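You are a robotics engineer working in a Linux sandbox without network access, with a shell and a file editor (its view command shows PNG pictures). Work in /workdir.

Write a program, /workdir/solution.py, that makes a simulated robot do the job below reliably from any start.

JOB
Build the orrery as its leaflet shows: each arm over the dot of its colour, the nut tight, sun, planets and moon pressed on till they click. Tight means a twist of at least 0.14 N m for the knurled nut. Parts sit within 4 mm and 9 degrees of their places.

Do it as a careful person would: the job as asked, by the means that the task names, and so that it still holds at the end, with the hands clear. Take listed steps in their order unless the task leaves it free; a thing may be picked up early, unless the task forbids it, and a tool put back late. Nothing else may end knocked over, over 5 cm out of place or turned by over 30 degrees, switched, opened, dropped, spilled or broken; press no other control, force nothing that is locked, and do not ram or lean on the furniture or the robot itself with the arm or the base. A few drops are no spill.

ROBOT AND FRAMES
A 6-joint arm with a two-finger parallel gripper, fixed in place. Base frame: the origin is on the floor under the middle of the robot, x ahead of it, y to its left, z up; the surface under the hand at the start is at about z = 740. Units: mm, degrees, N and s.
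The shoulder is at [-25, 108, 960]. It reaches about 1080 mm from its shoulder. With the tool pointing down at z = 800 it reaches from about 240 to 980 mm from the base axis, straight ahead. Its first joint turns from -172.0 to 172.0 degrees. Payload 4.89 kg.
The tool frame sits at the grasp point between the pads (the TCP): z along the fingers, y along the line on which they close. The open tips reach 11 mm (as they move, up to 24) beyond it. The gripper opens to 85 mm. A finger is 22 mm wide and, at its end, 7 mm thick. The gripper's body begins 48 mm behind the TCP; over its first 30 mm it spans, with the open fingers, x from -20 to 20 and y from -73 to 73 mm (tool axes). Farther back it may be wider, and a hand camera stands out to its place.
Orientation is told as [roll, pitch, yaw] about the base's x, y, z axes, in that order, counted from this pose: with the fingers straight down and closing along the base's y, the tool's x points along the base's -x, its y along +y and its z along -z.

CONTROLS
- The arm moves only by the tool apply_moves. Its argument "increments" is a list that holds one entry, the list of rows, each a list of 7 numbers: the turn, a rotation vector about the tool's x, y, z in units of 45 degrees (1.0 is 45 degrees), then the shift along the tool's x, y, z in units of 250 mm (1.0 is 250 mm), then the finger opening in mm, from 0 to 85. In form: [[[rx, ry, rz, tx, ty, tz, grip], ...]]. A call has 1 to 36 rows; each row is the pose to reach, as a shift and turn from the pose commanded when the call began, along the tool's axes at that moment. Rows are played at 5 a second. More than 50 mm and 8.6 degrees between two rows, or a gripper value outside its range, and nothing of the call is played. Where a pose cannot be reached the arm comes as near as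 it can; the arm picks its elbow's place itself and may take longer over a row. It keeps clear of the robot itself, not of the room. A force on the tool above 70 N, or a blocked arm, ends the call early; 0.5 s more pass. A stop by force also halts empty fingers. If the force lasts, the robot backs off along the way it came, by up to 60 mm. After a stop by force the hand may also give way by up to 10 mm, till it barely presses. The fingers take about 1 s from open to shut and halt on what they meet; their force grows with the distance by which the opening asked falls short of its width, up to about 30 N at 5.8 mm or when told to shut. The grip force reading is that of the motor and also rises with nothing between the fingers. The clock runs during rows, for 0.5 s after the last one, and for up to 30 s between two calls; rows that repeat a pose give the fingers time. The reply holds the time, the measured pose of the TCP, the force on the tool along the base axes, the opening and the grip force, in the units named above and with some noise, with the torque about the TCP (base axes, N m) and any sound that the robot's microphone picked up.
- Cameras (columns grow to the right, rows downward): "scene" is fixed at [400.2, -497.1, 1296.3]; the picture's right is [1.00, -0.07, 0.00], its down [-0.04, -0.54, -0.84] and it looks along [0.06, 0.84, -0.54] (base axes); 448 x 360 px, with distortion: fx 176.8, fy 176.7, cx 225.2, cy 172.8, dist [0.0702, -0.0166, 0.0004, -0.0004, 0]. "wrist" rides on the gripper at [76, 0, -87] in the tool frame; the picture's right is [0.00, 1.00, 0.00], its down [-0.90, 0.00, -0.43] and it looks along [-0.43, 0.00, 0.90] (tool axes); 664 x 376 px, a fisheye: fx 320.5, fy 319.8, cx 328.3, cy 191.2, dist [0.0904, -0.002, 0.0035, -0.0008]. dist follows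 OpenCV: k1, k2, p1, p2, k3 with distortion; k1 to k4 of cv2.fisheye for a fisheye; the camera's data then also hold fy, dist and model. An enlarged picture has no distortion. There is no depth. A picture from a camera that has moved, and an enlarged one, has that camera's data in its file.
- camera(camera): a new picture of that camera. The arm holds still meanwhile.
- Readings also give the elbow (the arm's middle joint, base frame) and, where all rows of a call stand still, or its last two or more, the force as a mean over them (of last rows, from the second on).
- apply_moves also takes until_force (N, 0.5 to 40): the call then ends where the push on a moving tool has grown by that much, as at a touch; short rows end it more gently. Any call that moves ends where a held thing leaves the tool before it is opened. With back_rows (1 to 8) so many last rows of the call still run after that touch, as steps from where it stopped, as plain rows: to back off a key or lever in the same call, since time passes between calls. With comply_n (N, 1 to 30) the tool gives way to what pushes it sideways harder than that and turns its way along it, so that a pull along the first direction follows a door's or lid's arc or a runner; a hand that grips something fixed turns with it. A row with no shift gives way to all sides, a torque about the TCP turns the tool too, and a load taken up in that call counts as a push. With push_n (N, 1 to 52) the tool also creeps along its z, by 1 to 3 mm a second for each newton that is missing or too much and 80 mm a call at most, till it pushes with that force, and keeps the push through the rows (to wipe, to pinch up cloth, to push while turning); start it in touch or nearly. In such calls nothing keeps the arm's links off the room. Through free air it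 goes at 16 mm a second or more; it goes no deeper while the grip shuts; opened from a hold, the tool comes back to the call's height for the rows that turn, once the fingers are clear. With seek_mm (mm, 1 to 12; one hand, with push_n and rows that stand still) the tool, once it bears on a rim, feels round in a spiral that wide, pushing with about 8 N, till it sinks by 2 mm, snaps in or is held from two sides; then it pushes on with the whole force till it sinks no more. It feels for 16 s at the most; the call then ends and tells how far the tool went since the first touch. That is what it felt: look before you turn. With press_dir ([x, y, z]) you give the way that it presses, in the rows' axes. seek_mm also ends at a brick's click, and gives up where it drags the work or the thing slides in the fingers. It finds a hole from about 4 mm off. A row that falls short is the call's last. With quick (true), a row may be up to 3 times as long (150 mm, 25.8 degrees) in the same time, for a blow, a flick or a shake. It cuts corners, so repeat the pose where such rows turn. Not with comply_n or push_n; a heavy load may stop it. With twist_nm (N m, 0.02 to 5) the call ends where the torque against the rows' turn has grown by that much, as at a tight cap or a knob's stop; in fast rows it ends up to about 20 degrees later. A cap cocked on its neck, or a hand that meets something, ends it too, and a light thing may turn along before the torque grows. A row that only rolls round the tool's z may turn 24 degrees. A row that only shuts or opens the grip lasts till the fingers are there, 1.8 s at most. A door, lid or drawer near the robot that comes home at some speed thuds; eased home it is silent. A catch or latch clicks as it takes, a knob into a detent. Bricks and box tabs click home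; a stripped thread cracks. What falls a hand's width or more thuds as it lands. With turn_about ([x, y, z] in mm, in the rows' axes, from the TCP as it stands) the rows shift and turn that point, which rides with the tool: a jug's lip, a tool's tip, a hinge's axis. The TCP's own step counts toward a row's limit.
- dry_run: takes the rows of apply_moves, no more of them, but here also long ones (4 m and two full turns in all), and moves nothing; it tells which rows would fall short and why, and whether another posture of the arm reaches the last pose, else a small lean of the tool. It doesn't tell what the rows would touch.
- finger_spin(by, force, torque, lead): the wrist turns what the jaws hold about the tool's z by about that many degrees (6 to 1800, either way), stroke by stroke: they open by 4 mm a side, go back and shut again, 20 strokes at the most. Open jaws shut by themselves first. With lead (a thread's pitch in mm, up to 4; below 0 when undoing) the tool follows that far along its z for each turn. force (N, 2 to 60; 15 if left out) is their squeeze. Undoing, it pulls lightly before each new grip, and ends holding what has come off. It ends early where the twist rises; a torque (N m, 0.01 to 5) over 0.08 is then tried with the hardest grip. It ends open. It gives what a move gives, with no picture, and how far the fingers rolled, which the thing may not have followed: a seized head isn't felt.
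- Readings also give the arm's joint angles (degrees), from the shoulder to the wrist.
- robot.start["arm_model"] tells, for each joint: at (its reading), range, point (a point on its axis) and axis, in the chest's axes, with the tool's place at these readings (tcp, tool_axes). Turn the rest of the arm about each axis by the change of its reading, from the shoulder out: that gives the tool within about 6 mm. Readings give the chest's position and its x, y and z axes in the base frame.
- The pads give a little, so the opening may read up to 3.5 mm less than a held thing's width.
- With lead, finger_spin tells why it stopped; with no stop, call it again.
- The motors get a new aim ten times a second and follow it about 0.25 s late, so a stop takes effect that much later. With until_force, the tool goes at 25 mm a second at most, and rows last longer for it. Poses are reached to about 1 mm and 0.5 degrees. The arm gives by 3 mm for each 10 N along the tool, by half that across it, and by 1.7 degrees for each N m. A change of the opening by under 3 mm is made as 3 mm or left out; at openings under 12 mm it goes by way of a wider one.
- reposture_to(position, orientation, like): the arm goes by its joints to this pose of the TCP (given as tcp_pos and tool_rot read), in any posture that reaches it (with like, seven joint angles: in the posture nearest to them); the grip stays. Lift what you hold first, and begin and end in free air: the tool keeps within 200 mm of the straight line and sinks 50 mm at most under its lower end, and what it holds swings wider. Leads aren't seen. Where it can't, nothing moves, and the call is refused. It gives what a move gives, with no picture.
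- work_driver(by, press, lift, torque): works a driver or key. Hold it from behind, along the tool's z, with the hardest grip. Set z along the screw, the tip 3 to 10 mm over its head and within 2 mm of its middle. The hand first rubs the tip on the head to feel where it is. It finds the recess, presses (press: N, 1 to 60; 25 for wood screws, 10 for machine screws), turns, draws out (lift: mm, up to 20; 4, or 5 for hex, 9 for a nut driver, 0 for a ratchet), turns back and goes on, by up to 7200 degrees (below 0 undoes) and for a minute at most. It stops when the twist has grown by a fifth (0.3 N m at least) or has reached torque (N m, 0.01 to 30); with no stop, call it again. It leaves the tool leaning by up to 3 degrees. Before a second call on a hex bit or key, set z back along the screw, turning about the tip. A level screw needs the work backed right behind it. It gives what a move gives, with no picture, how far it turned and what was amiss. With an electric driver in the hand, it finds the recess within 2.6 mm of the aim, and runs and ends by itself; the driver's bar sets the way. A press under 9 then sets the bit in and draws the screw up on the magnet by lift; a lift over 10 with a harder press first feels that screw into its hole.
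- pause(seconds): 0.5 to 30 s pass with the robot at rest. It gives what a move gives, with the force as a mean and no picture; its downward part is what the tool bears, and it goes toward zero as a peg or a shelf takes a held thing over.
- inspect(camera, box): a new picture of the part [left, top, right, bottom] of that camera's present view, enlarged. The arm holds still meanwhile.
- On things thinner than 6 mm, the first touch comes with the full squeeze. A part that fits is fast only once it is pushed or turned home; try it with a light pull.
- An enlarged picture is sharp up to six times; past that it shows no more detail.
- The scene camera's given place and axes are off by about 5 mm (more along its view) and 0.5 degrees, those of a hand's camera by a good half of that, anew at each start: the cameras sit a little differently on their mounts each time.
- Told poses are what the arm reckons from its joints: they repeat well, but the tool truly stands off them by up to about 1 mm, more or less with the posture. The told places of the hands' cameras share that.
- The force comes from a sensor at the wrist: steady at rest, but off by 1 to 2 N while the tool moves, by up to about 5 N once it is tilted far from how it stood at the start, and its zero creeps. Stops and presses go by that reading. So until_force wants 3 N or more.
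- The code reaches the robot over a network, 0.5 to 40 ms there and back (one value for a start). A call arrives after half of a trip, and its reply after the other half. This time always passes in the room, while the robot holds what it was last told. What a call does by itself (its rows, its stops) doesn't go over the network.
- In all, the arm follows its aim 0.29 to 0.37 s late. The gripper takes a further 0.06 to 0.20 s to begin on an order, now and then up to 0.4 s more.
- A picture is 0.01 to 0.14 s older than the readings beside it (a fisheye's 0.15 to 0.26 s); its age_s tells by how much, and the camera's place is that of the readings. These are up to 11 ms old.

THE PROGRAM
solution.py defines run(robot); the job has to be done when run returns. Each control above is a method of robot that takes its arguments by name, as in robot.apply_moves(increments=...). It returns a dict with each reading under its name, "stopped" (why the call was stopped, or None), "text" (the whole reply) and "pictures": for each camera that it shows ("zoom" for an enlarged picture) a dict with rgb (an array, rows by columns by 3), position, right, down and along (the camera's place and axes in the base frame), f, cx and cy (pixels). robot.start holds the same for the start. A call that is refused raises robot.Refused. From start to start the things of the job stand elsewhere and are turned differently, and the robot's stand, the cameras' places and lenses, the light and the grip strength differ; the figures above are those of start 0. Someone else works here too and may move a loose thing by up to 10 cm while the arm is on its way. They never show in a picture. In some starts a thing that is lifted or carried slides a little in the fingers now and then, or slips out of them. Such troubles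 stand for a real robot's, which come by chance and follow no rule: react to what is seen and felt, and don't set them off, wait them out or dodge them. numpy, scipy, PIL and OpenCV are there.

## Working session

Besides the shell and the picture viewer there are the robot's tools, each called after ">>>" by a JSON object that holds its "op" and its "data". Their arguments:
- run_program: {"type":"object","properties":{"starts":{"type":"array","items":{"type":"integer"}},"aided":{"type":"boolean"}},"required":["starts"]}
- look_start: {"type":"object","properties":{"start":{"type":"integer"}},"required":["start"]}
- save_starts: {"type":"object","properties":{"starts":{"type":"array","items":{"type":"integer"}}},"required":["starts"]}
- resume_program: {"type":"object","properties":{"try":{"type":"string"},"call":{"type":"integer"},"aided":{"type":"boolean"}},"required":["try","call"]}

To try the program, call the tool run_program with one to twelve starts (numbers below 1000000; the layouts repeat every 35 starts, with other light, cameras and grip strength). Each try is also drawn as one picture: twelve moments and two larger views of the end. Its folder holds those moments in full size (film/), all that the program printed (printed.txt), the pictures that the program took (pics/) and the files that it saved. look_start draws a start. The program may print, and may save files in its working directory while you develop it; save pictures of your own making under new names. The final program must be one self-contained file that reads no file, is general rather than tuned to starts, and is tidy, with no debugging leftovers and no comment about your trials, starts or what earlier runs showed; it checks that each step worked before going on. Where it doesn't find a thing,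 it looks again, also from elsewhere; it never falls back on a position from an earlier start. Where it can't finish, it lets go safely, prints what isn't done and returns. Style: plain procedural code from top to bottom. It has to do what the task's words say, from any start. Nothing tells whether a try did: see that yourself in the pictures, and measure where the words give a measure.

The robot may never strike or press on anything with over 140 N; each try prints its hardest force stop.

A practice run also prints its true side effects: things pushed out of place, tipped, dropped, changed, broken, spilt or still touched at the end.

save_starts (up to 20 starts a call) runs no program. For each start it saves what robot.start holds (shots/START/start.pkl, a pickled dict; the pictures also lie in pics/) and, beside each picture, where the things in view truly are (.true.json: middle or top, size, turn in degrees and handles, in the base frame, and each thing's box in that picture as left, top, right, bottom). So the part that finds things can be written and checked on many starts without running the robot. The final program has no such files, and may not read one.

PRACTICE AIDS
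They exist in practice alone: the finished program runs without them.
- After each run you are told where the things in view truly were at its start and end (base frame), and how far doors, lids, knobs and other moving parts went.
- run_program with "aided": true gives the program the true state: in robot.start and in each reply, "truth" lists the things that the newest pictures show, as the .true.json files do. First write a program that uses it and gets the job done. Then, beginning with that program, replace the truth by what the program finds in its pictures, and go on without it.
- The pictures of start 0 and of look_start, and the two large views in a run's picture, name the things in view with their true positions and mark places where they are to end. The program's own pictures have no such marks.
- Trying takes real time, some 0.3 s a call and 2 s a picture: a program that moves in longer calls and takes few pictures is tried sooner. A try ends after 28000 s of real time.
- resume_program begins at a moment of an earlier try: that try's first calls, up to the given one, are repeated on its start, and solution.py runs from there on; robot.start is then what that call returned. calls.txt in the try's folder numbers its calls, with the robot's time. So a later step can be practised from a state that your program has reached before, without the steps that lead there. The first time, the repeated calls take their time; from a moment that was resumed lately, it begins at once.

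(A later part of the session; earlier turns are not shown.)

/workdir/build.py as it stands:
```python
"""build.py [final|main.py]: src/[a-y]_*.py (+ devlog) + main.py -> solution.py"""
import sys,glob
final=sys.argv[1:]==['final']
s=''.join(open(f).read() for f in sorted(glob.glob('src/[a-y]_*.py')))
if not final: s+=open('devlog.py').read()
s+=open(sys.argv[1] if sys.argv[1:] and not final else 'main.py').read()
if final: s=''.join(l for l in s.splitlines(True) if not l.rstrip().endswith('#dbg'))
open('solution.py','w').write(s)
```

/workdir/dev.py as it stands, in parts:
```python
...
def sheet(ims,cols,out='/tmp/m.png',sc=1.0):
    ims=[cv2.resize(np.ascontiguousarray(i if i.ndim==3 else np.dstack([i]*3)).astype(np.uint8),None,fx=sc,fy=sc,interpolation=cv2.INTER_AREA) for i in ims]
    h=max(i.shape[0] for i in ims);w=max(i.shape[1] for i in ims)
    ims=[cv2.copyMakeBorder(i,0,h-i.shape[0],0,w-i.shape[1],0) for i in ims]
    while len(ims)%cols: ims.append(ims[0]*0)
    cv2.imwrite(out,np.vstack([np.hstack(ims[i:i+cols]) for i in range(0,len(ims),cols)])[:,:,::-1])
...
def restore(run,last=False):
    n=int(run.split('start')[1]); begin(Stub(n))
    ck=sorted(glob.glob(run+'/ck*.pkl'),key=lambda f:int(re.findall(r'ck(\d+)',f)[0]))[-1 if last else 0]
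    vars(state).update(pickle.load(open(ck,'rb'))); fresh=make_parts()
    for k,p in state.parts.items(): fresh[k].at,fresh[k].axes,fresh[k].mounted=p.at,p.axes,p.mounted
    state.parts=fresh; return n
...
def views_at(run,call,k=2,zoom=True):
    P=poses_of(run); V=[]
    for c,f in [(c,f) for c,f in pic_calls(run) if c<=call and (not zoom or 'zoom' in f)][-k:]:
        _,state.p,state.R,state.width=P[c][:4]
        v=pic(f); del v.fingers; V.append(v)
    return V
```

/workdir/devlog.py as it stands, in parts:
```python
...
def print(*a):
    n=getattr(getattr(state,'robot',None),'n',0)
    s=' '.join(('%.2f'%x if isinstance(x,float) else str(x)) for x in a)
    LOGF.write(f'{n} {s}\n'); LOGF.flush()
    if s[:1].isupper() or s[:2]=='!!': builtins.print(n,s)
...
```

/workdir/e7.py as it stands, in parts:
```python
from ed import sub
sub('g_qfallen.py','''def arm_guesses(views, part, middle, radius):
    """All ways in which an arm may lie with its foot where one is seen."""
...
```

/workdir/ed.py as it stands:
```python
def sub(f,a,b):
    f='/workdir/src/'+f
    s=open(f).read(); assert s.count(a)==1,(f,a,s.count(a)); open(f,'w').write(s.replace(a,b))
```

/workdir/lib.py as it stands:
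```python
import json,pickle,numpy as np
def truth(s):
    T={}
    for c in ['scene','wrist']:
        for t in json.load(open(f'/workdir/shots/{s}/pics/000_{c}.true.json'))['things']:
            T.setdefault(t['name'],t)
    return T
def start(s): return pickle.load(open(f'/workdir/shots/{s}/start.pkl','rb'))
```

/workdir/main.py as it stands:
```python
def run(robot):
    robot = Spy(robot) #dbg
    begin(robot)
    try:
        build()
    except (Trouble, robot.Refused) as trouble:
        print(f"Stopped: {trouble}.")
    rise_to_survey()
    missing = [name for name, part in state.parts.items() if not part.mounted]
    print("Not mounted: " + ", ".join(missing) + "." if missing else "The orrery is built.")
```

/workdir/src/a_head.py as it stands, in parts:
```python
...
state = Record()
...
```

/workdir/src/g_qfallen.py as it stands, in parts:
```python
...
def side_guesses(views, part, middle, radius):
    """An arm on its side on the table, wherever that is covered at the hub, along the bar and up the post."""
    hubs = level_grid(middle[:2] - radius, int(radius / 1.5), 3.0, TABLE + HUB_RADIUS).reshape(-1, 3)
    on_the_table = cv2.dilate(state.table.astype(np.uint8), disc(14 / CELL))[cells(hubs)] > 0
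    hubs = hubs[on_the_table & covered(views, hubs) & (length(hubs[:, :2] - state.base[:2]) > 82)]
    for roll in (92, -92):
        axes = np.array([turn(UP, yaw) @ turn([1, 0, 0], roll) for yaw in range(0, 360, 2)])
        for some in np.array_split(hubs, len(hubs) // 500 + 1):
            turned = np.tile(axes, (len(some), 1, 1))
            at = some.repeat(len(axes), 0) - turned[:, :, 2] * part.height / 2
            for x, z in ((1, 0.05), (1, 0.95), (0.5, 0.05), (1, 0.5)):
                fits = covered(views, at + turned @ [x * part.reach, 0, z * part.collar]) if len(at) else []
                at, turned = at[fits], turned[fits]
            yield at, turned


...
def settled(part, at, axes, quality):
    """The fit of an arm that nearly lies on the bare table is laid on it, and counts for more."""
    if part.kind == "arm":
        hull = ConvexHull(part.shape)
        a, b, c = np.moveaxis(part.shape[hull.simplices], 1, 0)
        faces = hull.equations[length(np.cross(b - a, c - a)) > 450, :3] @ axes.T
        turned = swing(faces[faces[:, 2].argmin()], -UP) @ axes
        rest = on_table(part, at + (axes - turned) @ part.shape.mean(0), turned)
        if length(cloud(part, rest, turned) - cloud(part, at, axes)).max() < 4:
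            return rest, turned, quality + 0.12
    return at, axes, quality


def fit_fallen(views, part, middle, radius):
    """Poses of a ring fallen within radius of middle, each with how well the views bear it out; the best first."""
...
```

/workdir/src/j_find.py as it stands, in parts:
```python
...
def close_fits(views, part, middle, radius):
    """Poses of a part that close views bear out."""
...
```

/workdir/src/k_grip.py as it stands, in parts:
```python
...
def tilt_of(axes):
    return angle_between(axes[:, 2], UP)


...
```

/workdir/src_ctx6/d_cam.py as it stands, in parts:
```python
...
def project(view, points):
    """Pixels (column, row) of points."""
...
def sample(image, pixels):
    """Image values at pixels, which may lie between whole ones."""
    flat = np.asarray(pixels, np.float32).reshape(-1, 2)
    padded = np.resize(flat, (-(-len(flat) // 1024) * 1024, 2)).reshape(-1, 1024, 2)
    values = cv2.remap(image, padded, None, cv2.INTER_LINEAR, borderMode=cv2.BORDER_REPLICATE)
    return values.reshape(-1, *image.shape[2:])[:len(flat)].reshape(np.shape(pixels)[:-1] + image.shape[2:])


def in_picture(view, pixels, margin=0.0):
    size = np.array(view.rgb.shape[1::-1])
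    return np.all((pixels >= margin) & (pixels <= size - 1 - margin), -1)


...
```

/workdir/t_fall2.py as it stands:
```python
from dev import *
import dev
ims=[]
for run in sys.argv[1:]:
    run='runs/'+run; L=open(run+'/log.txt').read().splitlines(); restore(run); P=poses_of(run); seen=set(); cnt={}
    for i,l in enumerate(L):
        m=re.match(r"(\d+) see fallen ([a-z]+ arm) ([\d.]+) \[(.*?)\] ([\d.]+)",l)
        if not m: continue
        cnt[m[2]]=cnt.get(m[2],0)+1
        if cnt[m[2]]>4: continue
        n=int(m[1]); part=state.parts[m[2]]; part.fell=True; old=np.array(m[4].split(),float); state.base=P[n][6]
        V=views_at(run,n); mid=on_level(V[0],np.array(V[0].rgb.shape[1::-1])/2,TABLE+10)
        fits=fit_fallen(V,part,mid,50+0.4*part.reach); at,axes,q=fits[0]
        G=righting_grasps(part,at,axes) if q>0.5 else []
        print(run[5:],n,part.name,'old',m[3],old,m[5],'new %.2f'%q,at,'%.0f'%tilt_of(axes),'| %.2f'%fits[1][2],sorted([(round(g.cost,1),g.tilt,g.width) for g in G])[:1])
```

```bash
cd /workdir; cat > e8.py <<'EOF'
from ed import sub
sub('d_cam.py','(-(-len(flat) // 1024) * 1024, 2)','((len(flat) // 1024 + 1) * 1024, 2)')
sub('g_qfallen.py',''' z * part.collar]) if len(at) else []''',''' z * part.collar])''')
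EOF
python e8.py; (timeout 560 python t_fall3.py /tmp/a.png 025_start11 025_start22 025_start24 025_start28 025_start3 > /tmp/a.txt &  timeout 560 python t_fall2.py 025_start30 025_start7 > /tmp/b.txt; wait); cat /tmp/a.txt /tmp/b.txt | sed 's/np.float64//g; s/feet.*//'; cat > t_x.py <<'EOF'
from dev import *
import resource
run='runs/025_start30'; restore(run); L=open(run+'/log.txt').read().splitlines()
print([l[:100] for l in L if 'injected' in l or 'black arm' in l.lower()][-24:])
calls=sorted({int(l.split()[0]) for l in L if ' survey gear' in l or ' survey sun' in l}); print(calls)
part=state.parts['black arm']; part.fell=True; part.at=None
V=views_at(run,calls[-1],10); t=time.time(); fits=fit_fallen(V,part,state.base,580)
print([(at.round().tolist(),round(tilt_of(axes)),round(float(q),2)) for at,axes,q in fits[:4]],time.time()-t,resource.getrusage(0).ru_maxrss/1e3)
EOF
python t_x.py
```

```text
025_start11 424 red arm [] 
      [([603, -401, 744], 98, 0.48), ([803, -238, 750], 95, 0.45), ([820, -202, 729], 141, 0.4)] 11s
025_start11 554 black arm [] 
      [([853, -127, 752], 90, 0.81), ([700, -233, 752], 90, 0.49), ([709, -243, 834], 73, 0.42)] 10s
025_start3 484 green arm [([766.0, 347.0, 752.0], 90)] 
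      [([766, 346, 752], 90, 0.71), ([887, 373, 749], 87, 0.6), ([880, 380, 749], 87, 0.56)] 13s
025_start30 499 green arm old 0.61 [637.4 548.3 752.1] 89.36 new 0.86 [637.56 549.3  753.  ] 90 | 0.42 [((2.8), 0, 12.0)]
025_start30 512 green arm old 0.53 [532.2 526.9 752.3] 89.70 new 0.71 [532.22 527.   753.  ] 90 | 0.33 [((2.8), 0, 12.0)]
025_start30 590 black arm old 0.31 [713.5 437.3 753.1] 152.50 new 0.46 [770.46 448.44 753.  ] 90 | 0.39 []
025_start30 595 black arm old 0.35 [1020.2    9.2  735. ] 52.82 new 0.49 [985.95  16.63 745.88] 84 | 0.46 []
025_start30 599 black arm old 0.35 [947.1 -29.5 840.8] 40.78 new 0.36 [978.5   18.61 754.7 ] 80 | 0.36 []
025_start30 604 black arm old 0.26 [967.5   3.2 794.8] 21.79 new 0.39 [966.29  38.25 742.9 ] 82 | 0.35 []
025_start7 382 purple arm old 0.64 [457.3 449.8 752.3] 92.87 new 0.77 [457.23 449.88 753.66] 93 | 0.43 [((4.5), 12, 5.0)]
025_start7 395 purple arm old 0.53 [302.2 292.9 751.8] 92.85 new 0.70 [302.32 293.15 753.66] 93 | 0.37 [((4.5), 12, 5.0)]
025_start7 409 purple arm old 0.58 [287.6 347.4 752.4] 93.10 new 0.67 [287.65 347.34 753.66] 93 | 0.35 [((4.5), 12, 5.0)]
025_start7 422 purple arm old 0.52 [287.  346.5 752.2] 93.50 new 0.63 [286.95 346.54 753.66] 93 | 0.36 [((4.5), 12, 5.0)]
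025_start7 593 blue arm old 0.00 [433.8 548.2 733.9] 90.80 new 0.27 [404.92 512.98 756.97] 109 | 0.24 []
025_start7 601 blue arm old 0.57 [331.8 613.3 752.8] 93.99 new 0.67 [331.8  613.29 753.88] 94 | 0.41 [((4.5), 12, 5.0)]
025_start7 615 blue arm old 0.69 [359.2 393.9 751.8] 93.73 new 0.78 [359.34 393.91 753.88] 94 | 0.53 [((4.5), 12, 5.0)]
025_start7 657 green arm old 0.66 [493.6 619.2 757.1] 131.61 new 0.66 [493.61 619.19 757.01] 132 | 0.48 []
025_start7 661 green arm old 0.72 [493.9 619.3 756.9] 131.72 new 0.71 [493.89 619.34 756.86] 132 | 0.54 []
025_start7 665 green arm old 0.71 [494.  619.3 756.7] 131.73 new 0.73 [493.95 619.32 756.69] 132 | 0.56 []
025_start7 669 green arm old 0.70 [493.8 619.2 756.8] 131.67 new 0.70 [493.75 619.22 756.77] 132 | 0.52 []
['690 see black arm not there [1141.5  -60.4  741.3]', '694 see fallen black arm 0.30 [1160.  -100.1  767. ] 35.55', '694 see black arm not there [1101.6  -55.4  784.7]', '694 Black arm: the black arm is not to be seen.', '725 survey black arm None', '731 see black arm 0.18 [626.9 421.9 762.9] 0.00', '731 see fallen black arm 0.35 [678.8 363.  768.3] 124.91', '731 see black arm not there [720.3 401.9 763. ]', '735 see fallen black arm 0.23 [930.6  40.  767. ] 34.56', '735 see black arm not there [890.5   7.8 823.8]', '739 see fallen black arm 0.35 [922.6  23.  858.8] 88.30', '739 see black arm not there [897.6  -2.  825.8]', '744 see fallen black arm 0.33 [985.   -5.5 806.6] 76.28', '744 see black arm not there [998.1 -25.3 730. ]', '744 Black arm: the black arm is not to be seen.', '776 survey black arm None', '781 see fallen black arm 0.30 [1010.    42.   762.7] 37.79', '781 see black arm not there [994.   43.7 731.7]', '785 see fallen black arm 0.26 [1022.5   35.5  785.6] 65.05', '785 see black arm not there [991.8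  29.8 751.3]', '789 see fallen black arm 0.45 [1006.    15.9  836. ] 42.35', '789 see black arm not there [997.4  20.8 780.2]', '789 Black arm: the black arm is not to be seen.', '790 Not mounted: black arm, nut, black planet, green planet, moon, blue planet, red planet, orange p']
[50, 585, 635, 680, 725, 776]
[([808.0, 565.0, 754.0], 71, 0.58), ([914.0, 87.0, 747.0], 78, 0.55), ([1021.0, 39.0, 756.0], 93, 0.51), ([947.0, 117.0, 747.0], 95, 0.47)] 47.39677429199219 365.104
```

```bash
cd /workdir; sed -i 's/quality + 0.12/quality + 0.08/' src/g_qfallen.py; grep -E "black arm|Black arm" runs/025_start30/log.txt | head -12 | cut -c1-130; cat > t_x.py <<'EOF'
from dev import *
run='runs/025_start30'; restore(run)
V=views_at(run,776,10); ims=[]
for v in V:
    c=project(v,np.array([800,560,750.])).astype(int)
    if in_picture(v,c,30): ims.append(cv2.copyMakeBorder(v.rgb,150,150,150,150,0)[c[1]:c[1]+300,c[0]:c[0]+300])
sheet(ims,4)
EOF
python t_x.py
```

```text
50 survey black arm [562.5 233.8 740. ]
542 see black arm not there [562.5 233.8 740. ]
550 see black arm not there [714.5 239.8 740. ]
554 see black arm not there [562.3 233.9 740. ]
585 survey black arm None
590 see black arm 0.29 [658.8 442.9 762.5] 0.00
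590 see black arm 0.18 [715.8 469.6 739.8] 0.00
590 see fallen black arm 0.31 [713.5 437.3 753.1] 152.50
590 see black arm not there [721.3 398.9 763. ]
595 see fallen black arm 0.35 [1020.2    9.2  735. ] 52.82
595 see black arm not there [979.7  -1.4 754.9]
599 see fallen black arm 0.35 [947.1 -29.5 840.8] 40.78
```

View /tmp/m.png

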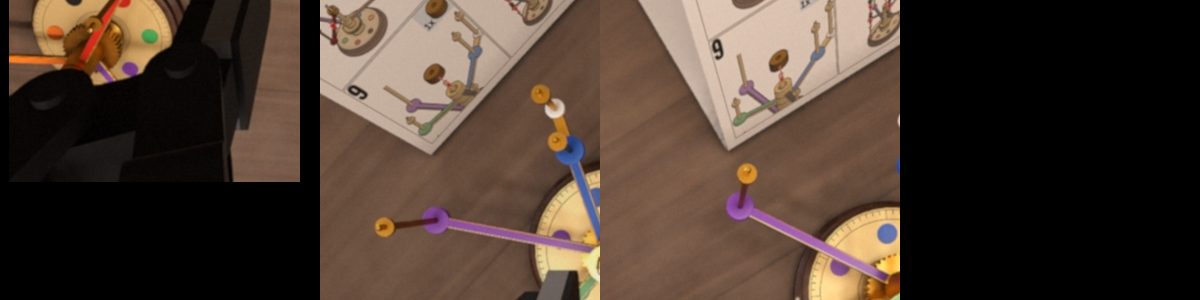

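```bash
cd /workdir; cat > t_x.py <<'EOF'
from dev import *
run='runs/025_start30'; restore(run); part=state.parts['black arm']; part.fell=True
for n in (542,554):
    V=views_at(run,n,2); mid=part.at+part.axes[:,0]*26
    print([(a,tilt_of(x)) for a,x in close_fits(V,part,mid,71)])
sheet([v.rgb for v in V],2,sc=0.5)
EOF
python t_x.py
```

```text
[]
[]
```

View /tmp/m.png

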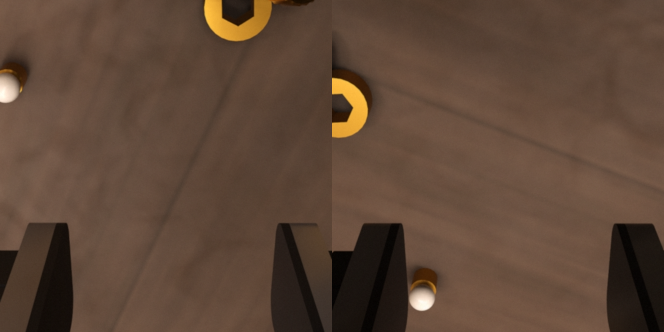

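```bash
cd /workdir && ls && wc -l src/*.py && python build.py && wc -l solution.py
```

```text
base.pkl
build.py
cal1.py
collect.py
dev.py
devlog.py
e2.py
e3.py
e4.py
e5.py
e6.py
e7.py
e8.py
ed.py
explore1.py
fake.py
fake2.py
lib.py
log.txt
m1.py
m2.py
m3.py
m4.py
m5.py
m_drop.py
m_inject.py
main.py
mh.py
mm.py
mont.py
mot.py
mount.pkl
paint.pkl
pics
runs
shots
show.py
solution.py
src
src_ctx6
start0
t_ball.py
t_base.py
t_cal.py
t_col.py
t_det.py
t_dots.py
t_fall.py
t_fall2.py
t_fall3.py
t_fit.py
t_held.py
t_hex.py
t_map.py
t_mem.py
t_one.py
t_paint.py
t_pin.py
t_pinfit.py
t_pinrel.py
t_pl.py
t_rank.py
t_reach.py
t_right.py
t_surv.py
t_x.py
    40 src/a_head.py
    47 src/b_geom.py
   128 src/c_arm.py
    95 src/d_cam.py
   225 src/e_fit.py
   105 src/f_base.py
   248 src/g_parts.py
   174 src/g_qfallen.py
   138 src/h_map.py
    78 src/i_move.py
   230 src/j_find.py
   246 src/k_grip.py
   286 src/l_mount.py
    61 src/y_begin.py
  2101 total
2147 solution.py
```

```bash
cd /workdir && cat src/a_head.py src/b_geom.py src/c_arm.py src/d_cam.py src/e_fit.py
```

```text
"""Builds the orrery: gear, six arms, nut, then sun, planets and moon.

Lengths are in mm and angles in degrees, in the robot's base frame. A pose of the tool is a
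position p and a matrix R whose columns are the tool's axes.
"""
from copy import copy
from functools import lru_cache
from types import SimpleNamespace as Record

import cv2
import numpy as np
from scipy.optimize import least_squares, linear_sum_assignment
from scipy.spatial import ConvexHull, KDTree
from scipy.spatial.transform import Rotation

UP = np.array([0.0, 0.0, 1.0])
TOOL_DOWN = np.diag([-1.0, 1.0, -1.0])

TABLE = 740.0
DIAL, SEAT, HEX_TOP, PIN_TOP, THREAD_TOP = TABLE + np.array([23.0, 40.0, 125.0, 142.0, 145.0])
DOT_CIRCLE, DOT_RADIUS = 47.0, 8.5
HUB_RADIUS, HOLE_FLATS, BAR_HEIGHT, FOOT_RADIUS = 13.0, 12.4, 4.0, 10.5
POST_RADIUS, COLLAR_RADIUS, SLEEVE, PIN_LENGTH = 2.5, 6.0, 9.6, 8.5

# The arms in the leaflet's order: how far out their posts stand, and how high they are.
ARMS = {"purple": (142.0, 92.0), "orange": (122.0, 80.0), "red": (102.0, 68.0),
        "blue": (84.5, 56.0), "green": (68.0, 43.0), "black": (52.0, 31.0)}
MOON_POST = 116.0
# The spheres: colour and radius of the ball.
SPHERES = {"black planet": ("black", 7.0), "green planet": ("green", 10.0), "moon": ("white", 6.0),
           "blue planet": ("blue", 10.5), "red planet": ("red", 8.0), "orange planet": ("orange", 15.0),
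           "purple planet": ("purple", 11.0), "sun": ("yellow", 18.0)}

state = Record()


class Trouble(Exception):
    """A step that did not work; the text says why."""


# ---------------------------------------------------------------- geometry

def unit(v):
    v = np.asarray(v, float)
    return v / np.maximum(np.linalg.norm(v, axis=-1, keepdims=True), 1e-12)


def length(v):
    return np.linalg.norm(v, axis=-1)


def heading(degrees):
    """The level unit vector(s) at this bearing."""
    a = np.radians(degrees)
    return np.stack([np.cos(a), np.sin(a), np.zeros_like(a)], -1)


def bearing(v):
    return np.degrees(np.arctan2(v[1], v[0]))


def wrapped(degrees, period=360.0):
    return (degrees + period / 2) % period - period / 2


def turn(axis, degrees):
    return Rotation.from_rotvec(unit(axis) * degrees, degrees=True).as_matrix()


def angle_between(a, b):
    return np.degrees(np.arccos(np.clip(unit(a) @ unit(b), -1, 1)))


def swing(a, b):
    """The smallest rotation that takes direction a to direction b."""
    return turn(np.cross(a, b), angle_between(a, b))


def at_height(p, z):
    return np.array([p[0], p[1], z], float)


def tool_frame(yaw, lean=0.0):
    """Fingers down, the camera looking towards yaw; a positive lean takes the camera up over the tips."""
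    return turn(UP, yaw) @ turn([0, 1, 0], lean) @ TOOL_DOWN


# ---------------------------------------------------------------- the arm

def read_arm_model(start):
    """Link lengths and joint ranges of the arm."""
    model = start["arm_model"]
    point = np.array(model["point"]) + start["chest position"]
    side = np.array(model["axis"][1])
    down = np.array(model["tool_axes"])[:, 2]
    wrist = point[6] + down * ((point[5] - point[6]) @ down)

    def flat(v):
        return length(v - side * (v @ side))

    return Record(origin=point[0], upper=flat(point[3] - point[1]), fore=flat(point[4] - point[3]),
                  knuckle=flat(wrist - point[4]), offset=(wrist - point[0]) @ side,
                  inset=(wrist - point[4]) @ side,
                  hand=length(np.array(model["tcp"]) + start["chest position"] - wrist),
                  ranges=np.array(model["range"])[[0, 1, 3, 4, 5, 6]])


def posture(p, R):
    """Joint angles for a pose, the slack left in reach, and points along the wrist and forearm."""
    arm, z = state.arm, R[:, 2]
    wrist = p - arm.hand * z
    v = wrist - arm.origin
    pan = bearing(v) - np.degrees(np.arcsin(min(1.0, arm.offset / max(length(v[:2]), 1e-6))))
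    out, side = heading(pan), heading(pan + 90)
    ahead = unit(np.cross(z, side))
    knuckle = wrist - arm.knuckle * ahead
    far, high = (knuckle - arm.origin) @ out, knuckle[2] - arm.origin[2]
    span = np.hypot(far, high)
    bend = np.arccos(np.clip((span ** 2 - arm.upper ** 2 - arm.fore ** 2) / (2 * arm.upper * arm.fore), -1, 1))
    lift = np.arctan2(far, high) - np.arctan2(arm.fore * np.sin(bend), arm.upper + arm.fore * np.cos(bend))
    pitch = np.degrees(lift + bend - np.arctan2(ahead @ out, ahead[2])) + 90
    roll = np.degrees(np.arctan2(np.cross(ahead, -R[:, 0]) @ z, -R[:, 0] @ ahead))
    joints = np.array([pan, np.degrees(lift), np.degrees(bend), pitch, angle_between(z, side), roll])
    elbow = arm.origin + arm.upper * (np.sin(lift) * out + np.cos(lift) * UP) + (arm.offset - arm.inset) * side
    return Record(joints=joints, slack=arm.upper + arm.fore - span, ahead=ahead,
                  chain=np.array([wrist, knuckle, knuckle - arm.inset * side, elbow]))


def pan_of(point):
    return bearing(point - state.arm.origin)


def reachable(p, R, slack=6.0):
    pose = posture(p, R)
    low, high = state.arm.ranges.T
    margin = np.array([3, 3, 3, 3, 3, 2.5])
    clear_of_stand = length((p - state.arm.origin)[:2]) > np.interp(pan_of(p), [45, 75], [300, 375])
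    return bool(pose.slack > slack and clear_of_stand and np.all(pose.joints > low + margin)
                and np.all(pose.joints < high - margin) and 18 < pose.joints[4] < 162)


def between(p0, R0, p1, R1, share):
    """A pose on the straight way between two poses, on which the last joint turns evenly."""
    p = p0 + (p1 - p0) * share
    R = turn(np.cross(R0[:, 2], R1[:, 2]), angle_between(R0[:, 2], R1[:, 2]) * share) @ R0
    roll = posture(p0, R0).joints[5] * (1 - share) + posture(p1, R1).joints[5] * share
    return p, turn(R[:, 2], roll - posture(p, R).joints[5]) @ R


def take_readings(reply, asked=None):
    """Notes a reply, and where the arm now aims: near the asked pose if it got there, else where it stands."""
    state.reply = reply
    state.p = np.array(reply["tcp_pos"], float)
    state.R = Rotation.from_euler("xyz", reply["tool_rot"], degrees=True).as_matrix() @ TOOL_DOWN
    state.width = reply["grip_width"]
    state.force = np.array(reply.get("mean force", reply["ft_force"]), float)
    state.heard += str(reply.get("heard", ""))
    state.aim = state.p, state.R
    if asked is not None and length(asked[0] - state.p) < 1.6:
        slip = Rotation.from_matrix(state.R @ asked[1].T).as_rotvec()
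        state.aim = asked[0] + 0.25 * (state.p - asked[0]), Rotation.from_rotvec(0.4 * slip).as_matrix() @ asked[1]
    return reply


def play(poses, **options):
    """Plays poses, one a row. Tells whether all of them were played."""
    p0, R0 = state.aim
    rows = [[*Rotation.from_matrix(R0.T @ R).as_rotvec(degrees=True) / 45, *R0.T @ (p - p0) / 250, state.grip]
            for p, R in poses]
    if "press_dir" in options:
        options["press_dir"] = (R0.T @ options["press_dir"]).tolist()
    reply = state.robot.apply_moves(increments=[np.array(rows).tolist()], **options)
    done = not reply["stopped"] and "out of reach" not in reply["text"]
    take_readings(reply, poses[-1] if done and "push_n" not in options and "comply_n" not in options else None)
    part = state.held
    if part and state.width < 1:
        part.at, part.fell, state.held = at_height(state.p, TABLE), True, None
        raise Trouble(f"the {part.name} is no longer in the fingers")
    return done


def straight_way(p0, R0, p1, R1, step):
    """Poses on the way between two poses, both included, at most step mm and one row's turn apart."""
    count = max(1, int(np.ceil(length(p1 - p0) / step)))
    while True:
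        poses = [between(p0, R0, p1, R1, i / count) for i in range(count + 1)]
        largest = np.degrees(max(Rotation.from_matrix(a[1].T @ b[1]).magnitude() for a, b in zip(poses, poses[1:])))
        if largest < 7.8:
            return poses
        count = int(count * largest / 7.8) + 1


def follow(poses, **options):
    """Plays any number of poses and comes to rest at the last. Tells whether it got there."""
    return all(play(poses[i:i + 34] + poses[i:i + 34][-1:] * 2, **options) for i in range(0, len(poses), 34))


def move(p, R=None, step=45.0, **options):
    return follow(straight_way(*state.aim, p, state.aim[1] if R is None else R, step)[1:], **options)


def stand(rows, **options):
    return play([state.aim] * rows, **options)


def set_grip(width):
    state.grip = float(np.clip(width, 0, 85))
    stand(2)


def tip_reach(width):
    """How far the fingertips stand out beyond the tool's point at this opening."""
    return np.sqrt(57.5 ** 2 - (width / 2 - 5.5) ** 2) - 33.0


# ---------------------------------------------------------------- pictures

def as_view(picture):
    """A picture with its camera's place, corrected for how the camera sits on its mount."""
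    view = Record(rgb=picture["rgb"], told=picture, centre=np.array([picture["cx"], picture["cy"]]),
                  focal=np.array([picture["f"], picture.get("fy", picture["f"])]),
                  dist=picture.get("dist"), p=state.p, R=state.R, width=state.width)
    remount(view, state.mount)
    return view


def remount(view, mount):
    axes = np.array([view.told["right"], view.told["down"], view.told["along"]], float).T
    view.eye = view.told["position"] + axes @ mount[:3]
    view.axes = axes @ Rotation.from_rotvec(mount[3:], degrees=True).as_matrix()


def fisheye_radius(angle, k):
    return angle * (1 + angle ** 2 * (k[0] + angle ** 2 * (k[1] + angle ** 2 * (k[2] + angle ** 2 * k[3]))))


def project(view, points):
    """Pixels (column, row) of points."""
    v = (points - view.eye) @ view.axes
    if view.dist is None:
        return v[..., :2] / np.maximum(v[..., 2:], 1e-3) * view.focal + view.centre
    off = np.maximum(length(v[..., :2]), 1e-9)
    radius = fisheye_radius(np.minimum(np.arctan2(off, v[..., 2]), 1.4), view.dist)
    return v[..., :2] * (radius / off)[..., None] * view.focal + view.centre


def rays(view, pixels):
    """Unit directions in which pixels look."""
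    flat = (np.asarray(pixels, float) - view.centre) / view.focal
    off = np.maximum(length(flat), 1e-9)
    if view.dist is not None:
        angles = np.linspace(0, 1.4, 400)
        flat = flat * (np.tan(np.interp(off, fisheye_radius(angles, view.dist), angles)) / off)[..., None]
    return unit(np.concatenate([flat, np.ones_like(flat[..., :1])], -1) @ view.axes.T)


def on_level(view, pixels, z):
    """The points at height z that pixels show."""
    d = rays(view, pixels)
    return view.eye + d * ((z - view.eye[2]) / np.minimum(d[..., 2:], -1e-3))


def sample(image, pixels):
    """Image values at pixels, which may lie between whole ones."""
    flat = np.asarray(pixels, np.float32).reshape(-1, 2)
    padded = np.resize(flat, ((len(flat) // 1024 + 1) * 1024, 2)).reshape(-1, 1024, 2)
    values = cv2.remap(image, padded, None, cv2.INTER_LINEAR, borderMode=cv2.BORDER_REPLICATE)
    return values.reshape(-1, *image.shape[2:])[:len(flat)].reshape(np.shape(pixels)[:-1] + image.shape[2:])


def in_picture(view, pixels, margin=0.0):
    size = np.array(view.rgb.shape[1::-1])
    return np.all((pixels >= margin) & (pixels <= size - 1 - margin), -1)


def read_camera(start):
    """The wrist camera's lens and its told place on the tool."""
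    view = as_view(start["pictures"]["wrist"])
    return Record(centre=view.centre, focal=view.focal, dist=view.dist, rgb=view.rgb,
                  eye=state.R.T @ (view.eye - state.p), axes=state.R.T @ view.axes)


def camera_at(p, R):
    """The wrist camera as it would stand with the tool at this pose."""
    lens = state.lens
    return Record(centre=lens.centre, focal=lens.focal, dist=lens.dist, rgb=lens.rgb,
                  eye=p + R @ lens.eye, axes=R @ lens.axes)


def wide_view():
    return as_view(state.robot.camera(camera="wrist")["pictures"]["wrist"])


def close_view(point, radius):
    """An enlarged picture of all within radius of a point."""
    camera = camera_at(state.p, state.R)
    half = min(max(camera.focal[0] * radius / length(point - camera.eye), 40), 185)
    size = np.array(camera.rgb.shape[1::-1])
    middle = np.clip(project(camera, point), half, size - half)
    box = [int(round(v)) for v in (*(middle - half), *(middle + half))]
    return as_view(state.robot.inspect(camera="wrist", box=box)["pictures"]["zoom"])


def viewing_pose(point, distance, yaw, lean, raised=0.0):
    """The pose from which the camera sees point, raised by so many degrees from the picture's middle."""
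    R = tool_frame(yaw, lean)
    sight = state.lens.axes @ [0, -np.sin(np.radians(raised)), np.cos(np.radians(raised))]
    return point - R @ (state.lens.eye + sight * distance), R


# ---------------------------------------------------------------- fitting outlines to pictures
# An outline is an array of rows [x, y, z, tx, ty, tz, shown]: points on an edge, its direction there,
# and 0 where the thing itself hides the point.

def across(axis):
    """Two unit vectors square to axis and to each other."""
    first = unit(np.cross(axis, [0.31, 0.93, 0.17]))
    return first, np.cross(unit(axis), first)


def circle(centre, radius, axis=UP, count=40):
    u, v = across(axis)
    a = np.linspace(0, 2 * np.pi, count, endpoint=False)[:, None]
    return np.hstack([centre + radius * (np.cos(a) * u + np.sin(a) * v), np.cos(a) * v - np.sin(a) * u, np.ones_like(a)])


def line(a, b, count=8):
    return np.hstack([np.linspace(a, b, count), np.tile([*unit(np.subtract(b, a)), 1.0], (count, 1))])


def hexagon(centre, flats, count=5):
    corners = centre + heading(30 + 60.0 * np.arange(7)) * flats / np.sqrt(3)
    return np.vstack([line(a + (b - a) * 0.15, a + (b - a) * 0.85, count) for a, b in zip(corners, corners[1:])])


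def placed(outline, at, axes):
    return np.hstack([outline[:, :3] @ axes.T + at, outline[:, 3:6] @ axes.T, outline[:, 6:]])


def ball_rim(centre, radius, eye, count=48):
    back = radius / length(eye - centre)
    return circle(centre + (eye - centre) * back ** 2, radius * np.sqrt(1 - back ** 2), eye - centre, count)


def rod_sides(a, b, radius, eye, count=8):
    side = unit(np.cross(b - a, eye - a)) * radius
    return np.vstack([line(a + side, b + side, count), line(a - side, b - side, count)])


def colours(view):
    """The picture in Lab, lightly smoothed."""
    if not hasattr(view, "lab"):
        view.lab = cv2.cvtColor(cv2.GaussianBlur(view.rgb.astype(np.float32) / 255, (0, 0), 1.0), cv2.COLOR_RGB2Lab)
    return view.lab


def outline_pixels(view, outline):
    """Where an outline falls in a picture, and its normals there."""
    pixels = project(view, outline[..., :3])
    along = unit(project(view, outline[..., :3] + 0.05 * outline[..., 3:6]) - pixels)
    return pixels, along[..., ::-1] * [1, -1]


def usable(view, outline, pixels):
    return (outline[..., 6] > 0) & shown(view, pixels)


def edge_score(view, outline, spread=1.5):
    """How well outlines (the last two axes) lie on edges of the picture, from 0 to 1."""
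    lab = colours(view)
    pixels, normals = outline_pixels(view, outline)
    over = length(sample(lab, pixels + spread * normals) - sample(lab, pixels - spread * normals))
    sideways = spread * normals[..., ::-1] * [1, -1]
    along = length(sample(lab, pixels + sideways) - sample(lab, pixels - sideways))
    strength = np.maximum(over - along - 0.5, 0)
    seen = usable(view, outline, pixels)
    return (seen * strength / (strength + 4)).sum(-1) / np.maximum(seen.sum(-1), 0.5 * outline[..., 6].sum(-1) + 1)


def best_shift(views, outline_of, reach, step=0.5):
    """The level shift of at most reach that lays outline_of(view) best on the pictures' edges, and its score."""
    grid = np.mgrid[-reach:reach + 1e-6:step, -reach:reach + 1e-6:step].reshape(2, -1).T
    shifts, scores = np.pad(grid[length(grid) <= reach], ((0, 0), (0, 5))), 0
    for view in views:
        outline = outline_of(view)
        spread = max(1.5, 0.7 * step * view.focal[0] / length(outline[0, :3] - view.eye))
        scores = scores + edge_score(view, outline + shifts[:, None], spread)
    return shifts[scores.argmax(), :3], scores.max()


def find_edges(view, outline, reach):
    """For each point of an outline, the clearest edge within reach (mm) along its normal."""
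    pixels, normals = outline_pixels(view, outline)
    scale = length(outline[:, :3] - view.eye).mean() / view.focal[0]
    steps = np.linspace(-1, 1, 25) * max(reach / scale, 2.5)
    places = pixels[:, None] + normals[:, None] * steps[:, None]
    lab = colours(view)
    slope = length(sample(lab, places + normals[:, None]) - sample(lab, places - normals[:, None]))
    peaks = (slope[:, 1:-1] >= slope[:, :-2]) & (slope[:, 1:-1] > slope[:, 2:])
    merit = peaks * np.sqrt(slope[:, 1:-1]) * (1 - 0.6 * np.linspace(-1, 1, 23) ** 2)
    best, rows = merit.argmax(1) + 1, np.arange(len(pixels))
    before, peak, after = (slope[rows, best + i] for i in (-1, 0, 1))
    offset = steps[best] + (steps[1] - steps[0]) * np.clip(0.5 * (after - before) / (2 * peak - before - after + 1e-6), -1, 1)
    weight = (merit.max(1) > 0) * usable(view, outline, pixels) * np.clip((peak - 1.2) / 4, 0, 1)
    return Record(pixels=pixels + normals * offset[:, None], normals=normals, weight=weight, scale=scale,
                  seen=usable(view, outline, pixels))


def fit_outline(views, outline_of, guess, reaches=(1.2, 0.6, 0.4), doubt=5.0):
    """Moves the parameters of outline_of(parameters, view) till it lies on the pictures' edges.

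    doubt tells how far each parameter may be from the guess. Gives the parameters and the share
    of the outline that then lies on an edge.
    """
    guess = values = np.array(guess, float)
    for reach in reaches:
        found = [find_edges(view, outline_of(values, view), reach) for view in views]

        def gaps(x):
            return [((project(view, outline_of(x, view)[:, :3]) - edges.pixels) * edges.normals).sum(1) * edges.scale
                    for view, edges in zip(views, found)]

        def costs(x):
            off = np.concatenate(gaps(x)) * weight / (0.3 * reach)
            return np.r_[0.3 * reach * np.sign(off) * np.sqrt(np.log1p(off ** 2)), 0.15 * (x - guess) / doubt]

        weight = np.concatenate([edges.weight for edges in found])
        values = least_squares(costs, values, max_nfev=12).x
    seen = np.concatenate([edges.seen for edges in found])
    near = np.abs(np.concatenate(gaps(values))) < max(0.25, 0.8 * found[0].scale)
    return values, (near & (weight > 0.25)).sum() / max(seen.sum(), 0.3 * len(seen))


def fit_anywhere(views, outline_of, at, rises, reach):
    """Fits the place of outline_of(place, view), searching about the line of sight to at, at these heights over it."""
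    sight, starts = np.mean([(view.eye - at) / (view.eye - at)[2] for view in views], 0), []
    for start in at + np.outer(rises, sight):
        shift, score = best_shift(views, lambda view: outline_of(start, view), reach, reach / 13)
        starts.append((start + shift, score))
    starts = sorted(starts, key=lambda start: -start[1])[:4]
    return max((fit_outline(views, outline_of, start, (1.5, 0.9, 0.5, 0.35)) for start, _ in starts), key=lambda fit: fit[1])


def hand_boxes(width):
    """The hand as boxes in its own axes, for the finger on the +y side and the middle: (low, high) corners."""
    half, tip = width / 2, tip_reach(width)
    return [([-11, half, tip - 38], [11, half + 7.5, tip]),
            ([-11, half + 7, tip - 38], [11, half + 12, tip - 14]),
            ([-14, half - 1, tip - 52], [14, half + 30, tip - 36]),
            ([-20, min(half, 8), -80], [20, half + 16, tip - 50 if width < 30 else -48]),
            ([-20, half - 2, -50], [20, half + 16, tip - 38])]


def finger_mask(view):
    """Where the fingers are in a picture."""
    if not hasattr(view, "fingers"):
        view.fingers = np.zeros(view.rgb.shape[:2], np.uint8)
        for mirror in ([1, 1, 1], [1, -1, 1]):
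            for low, high in hand_boxes(view.width):
                corners = np.array(np.meshgrid(*zip(np.array(low) - 0.7, np.array(high) + 0.7))).reshape(3, -1).T
                pixels = project(view, view.p + (corners * mirror) @ view.R.T)
                cv2.fillConvexPoly(view.fingers, cv2.convexHull(np.clip(pixels, -9000, 9000).astype(np.int32)), 1)
    return view.fingers


def shown(view, pixels, margin=3):
    """Which pixels lie in the picture and clear of the fingers."""
    return in_picture(view, pixels, margin) & (sample(finger_mask(view), pixels) == 0)


def level_grid(corner, count, step, z):
    """Points of a square grid; x grows along a row and y from row to row."""
    grid, steps = np.full((count, count, 3), z, np.float32), np.arange(count) * step
    grid[..., 0], grid[..., 1] = corner[0] + steps, corner[1] + steps[:, None]
    return grid


def grid_pixels(view, grid):
    return np.concatenate([project(view, grid[i:i + 40]).astype(np.float32) for i in range(0, len(grid), 40)])


def disc(radius):
    size = 2 * int(round(radius)) + 1
    return cv2.getStructuringElement(cv2.MORPH_ELLIPSE, (size, size))


def from_above(views, image_of, grid):
    """For each view: the window of a level grid that it covers, image_of(view) laid out there, and what is shown."""
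    for view in views:
        x, y, width, height = 8 * np.array(cv2.boundingRect(np.uint8(in_picture(view, project(view, grid[::8, ::8])))))
        if width:
            window = np.s_[max(y - 12, 0):y + height + 4, max(x - 12, 0):x + width + 4]
            pixels, image = grid_pixels(view, grid[window]), image_of(view)
            blur = 0.45 * length(grid[0, 1] - grid[0, 0]) * view.focal[0] / (view.eye[2] - grid[0, 0, 2])
            if blur > 1:
                image = cv2.GaussianBlur(image, (0, 0), blur)
            free = cv2.remap(1 - finger_mask(view), pixels, None, cv2.INTER_NEAREST).astype(np.float32)
            yield window, cv2.remap(image, pixels, None, cv2.INTER_LINEAR, borderMode=cv2.BORDER_REPLICATE), free


def edge_tensor(lab):
    """For each pixel: the squared slope of the colour, and that times the cosine and sine of twice its direction."""
    dx, dy = cv2.Sobel(lab, -1, 1, 0, scale=0.25), cv2.Sobel(lab, -1, 0, 1, scale=0.25)
    xx, yy, xy = (np.einsum("ijk,ijk->ij", a, b) for a, b in ((dx, dx), (dy, dy), (dx, dy)))
    return xx + yy, xx - yy, 2 * xy


def outline_maps(views, grid, outlines):
    """For each flat outline, how well the views show it about each point of a level grid."""
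    step, maps = length(grid[0, 1] - grid[0, 0]), []
    cosines, sines, count = np.zeros((3, *grid.shape[:2]), np.float32)
    for window, lab, free in from_above(views, colours, grid):
        power, cosine, sine = edge_tensor(lab)
        free = cv2.erode(free, disc(2))
        cosines[window] += cosine * free / (power + 150)
        sines[window] += sine * free / (power + 150)
        count[window] += free
    for outline in outlines:
        half = int(np.abs(outline[:, :2]).max() / step) + 2
        kernel = np.zeros((2 * half + 1, 2 * half + 1, 2), np.float32)
        column, row = (outline[:, :2] / step + half).round().astype(int).T
        tx, ty = outline[:, 3:5].T
        np.add.at(kernel, (row, column), np.stack([ty ** 2 - tx ** 2, -2 * tx * ty], -1) / len(outline))
        maps.append(sum(cv2.filter2D(edges / np.maximum(count, 1), -1, kernel[..., i])
                        for i, edges in enumerate((cosines, sines))))
    return np.array(maps)


def peaks(scores, grid, count, least):
    """The best points of a map, with their scores."""
    rows, columns = np.nonzero((scores >= cv2.dilate(scores, disc(7))) & (scores > least))
    best = np.argsort(-scores[rows, columns])[:count]
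    return [(grid[rows[i], columns[i]].astype(float), scores[rows[i], columns[i]]) for i in best]
```

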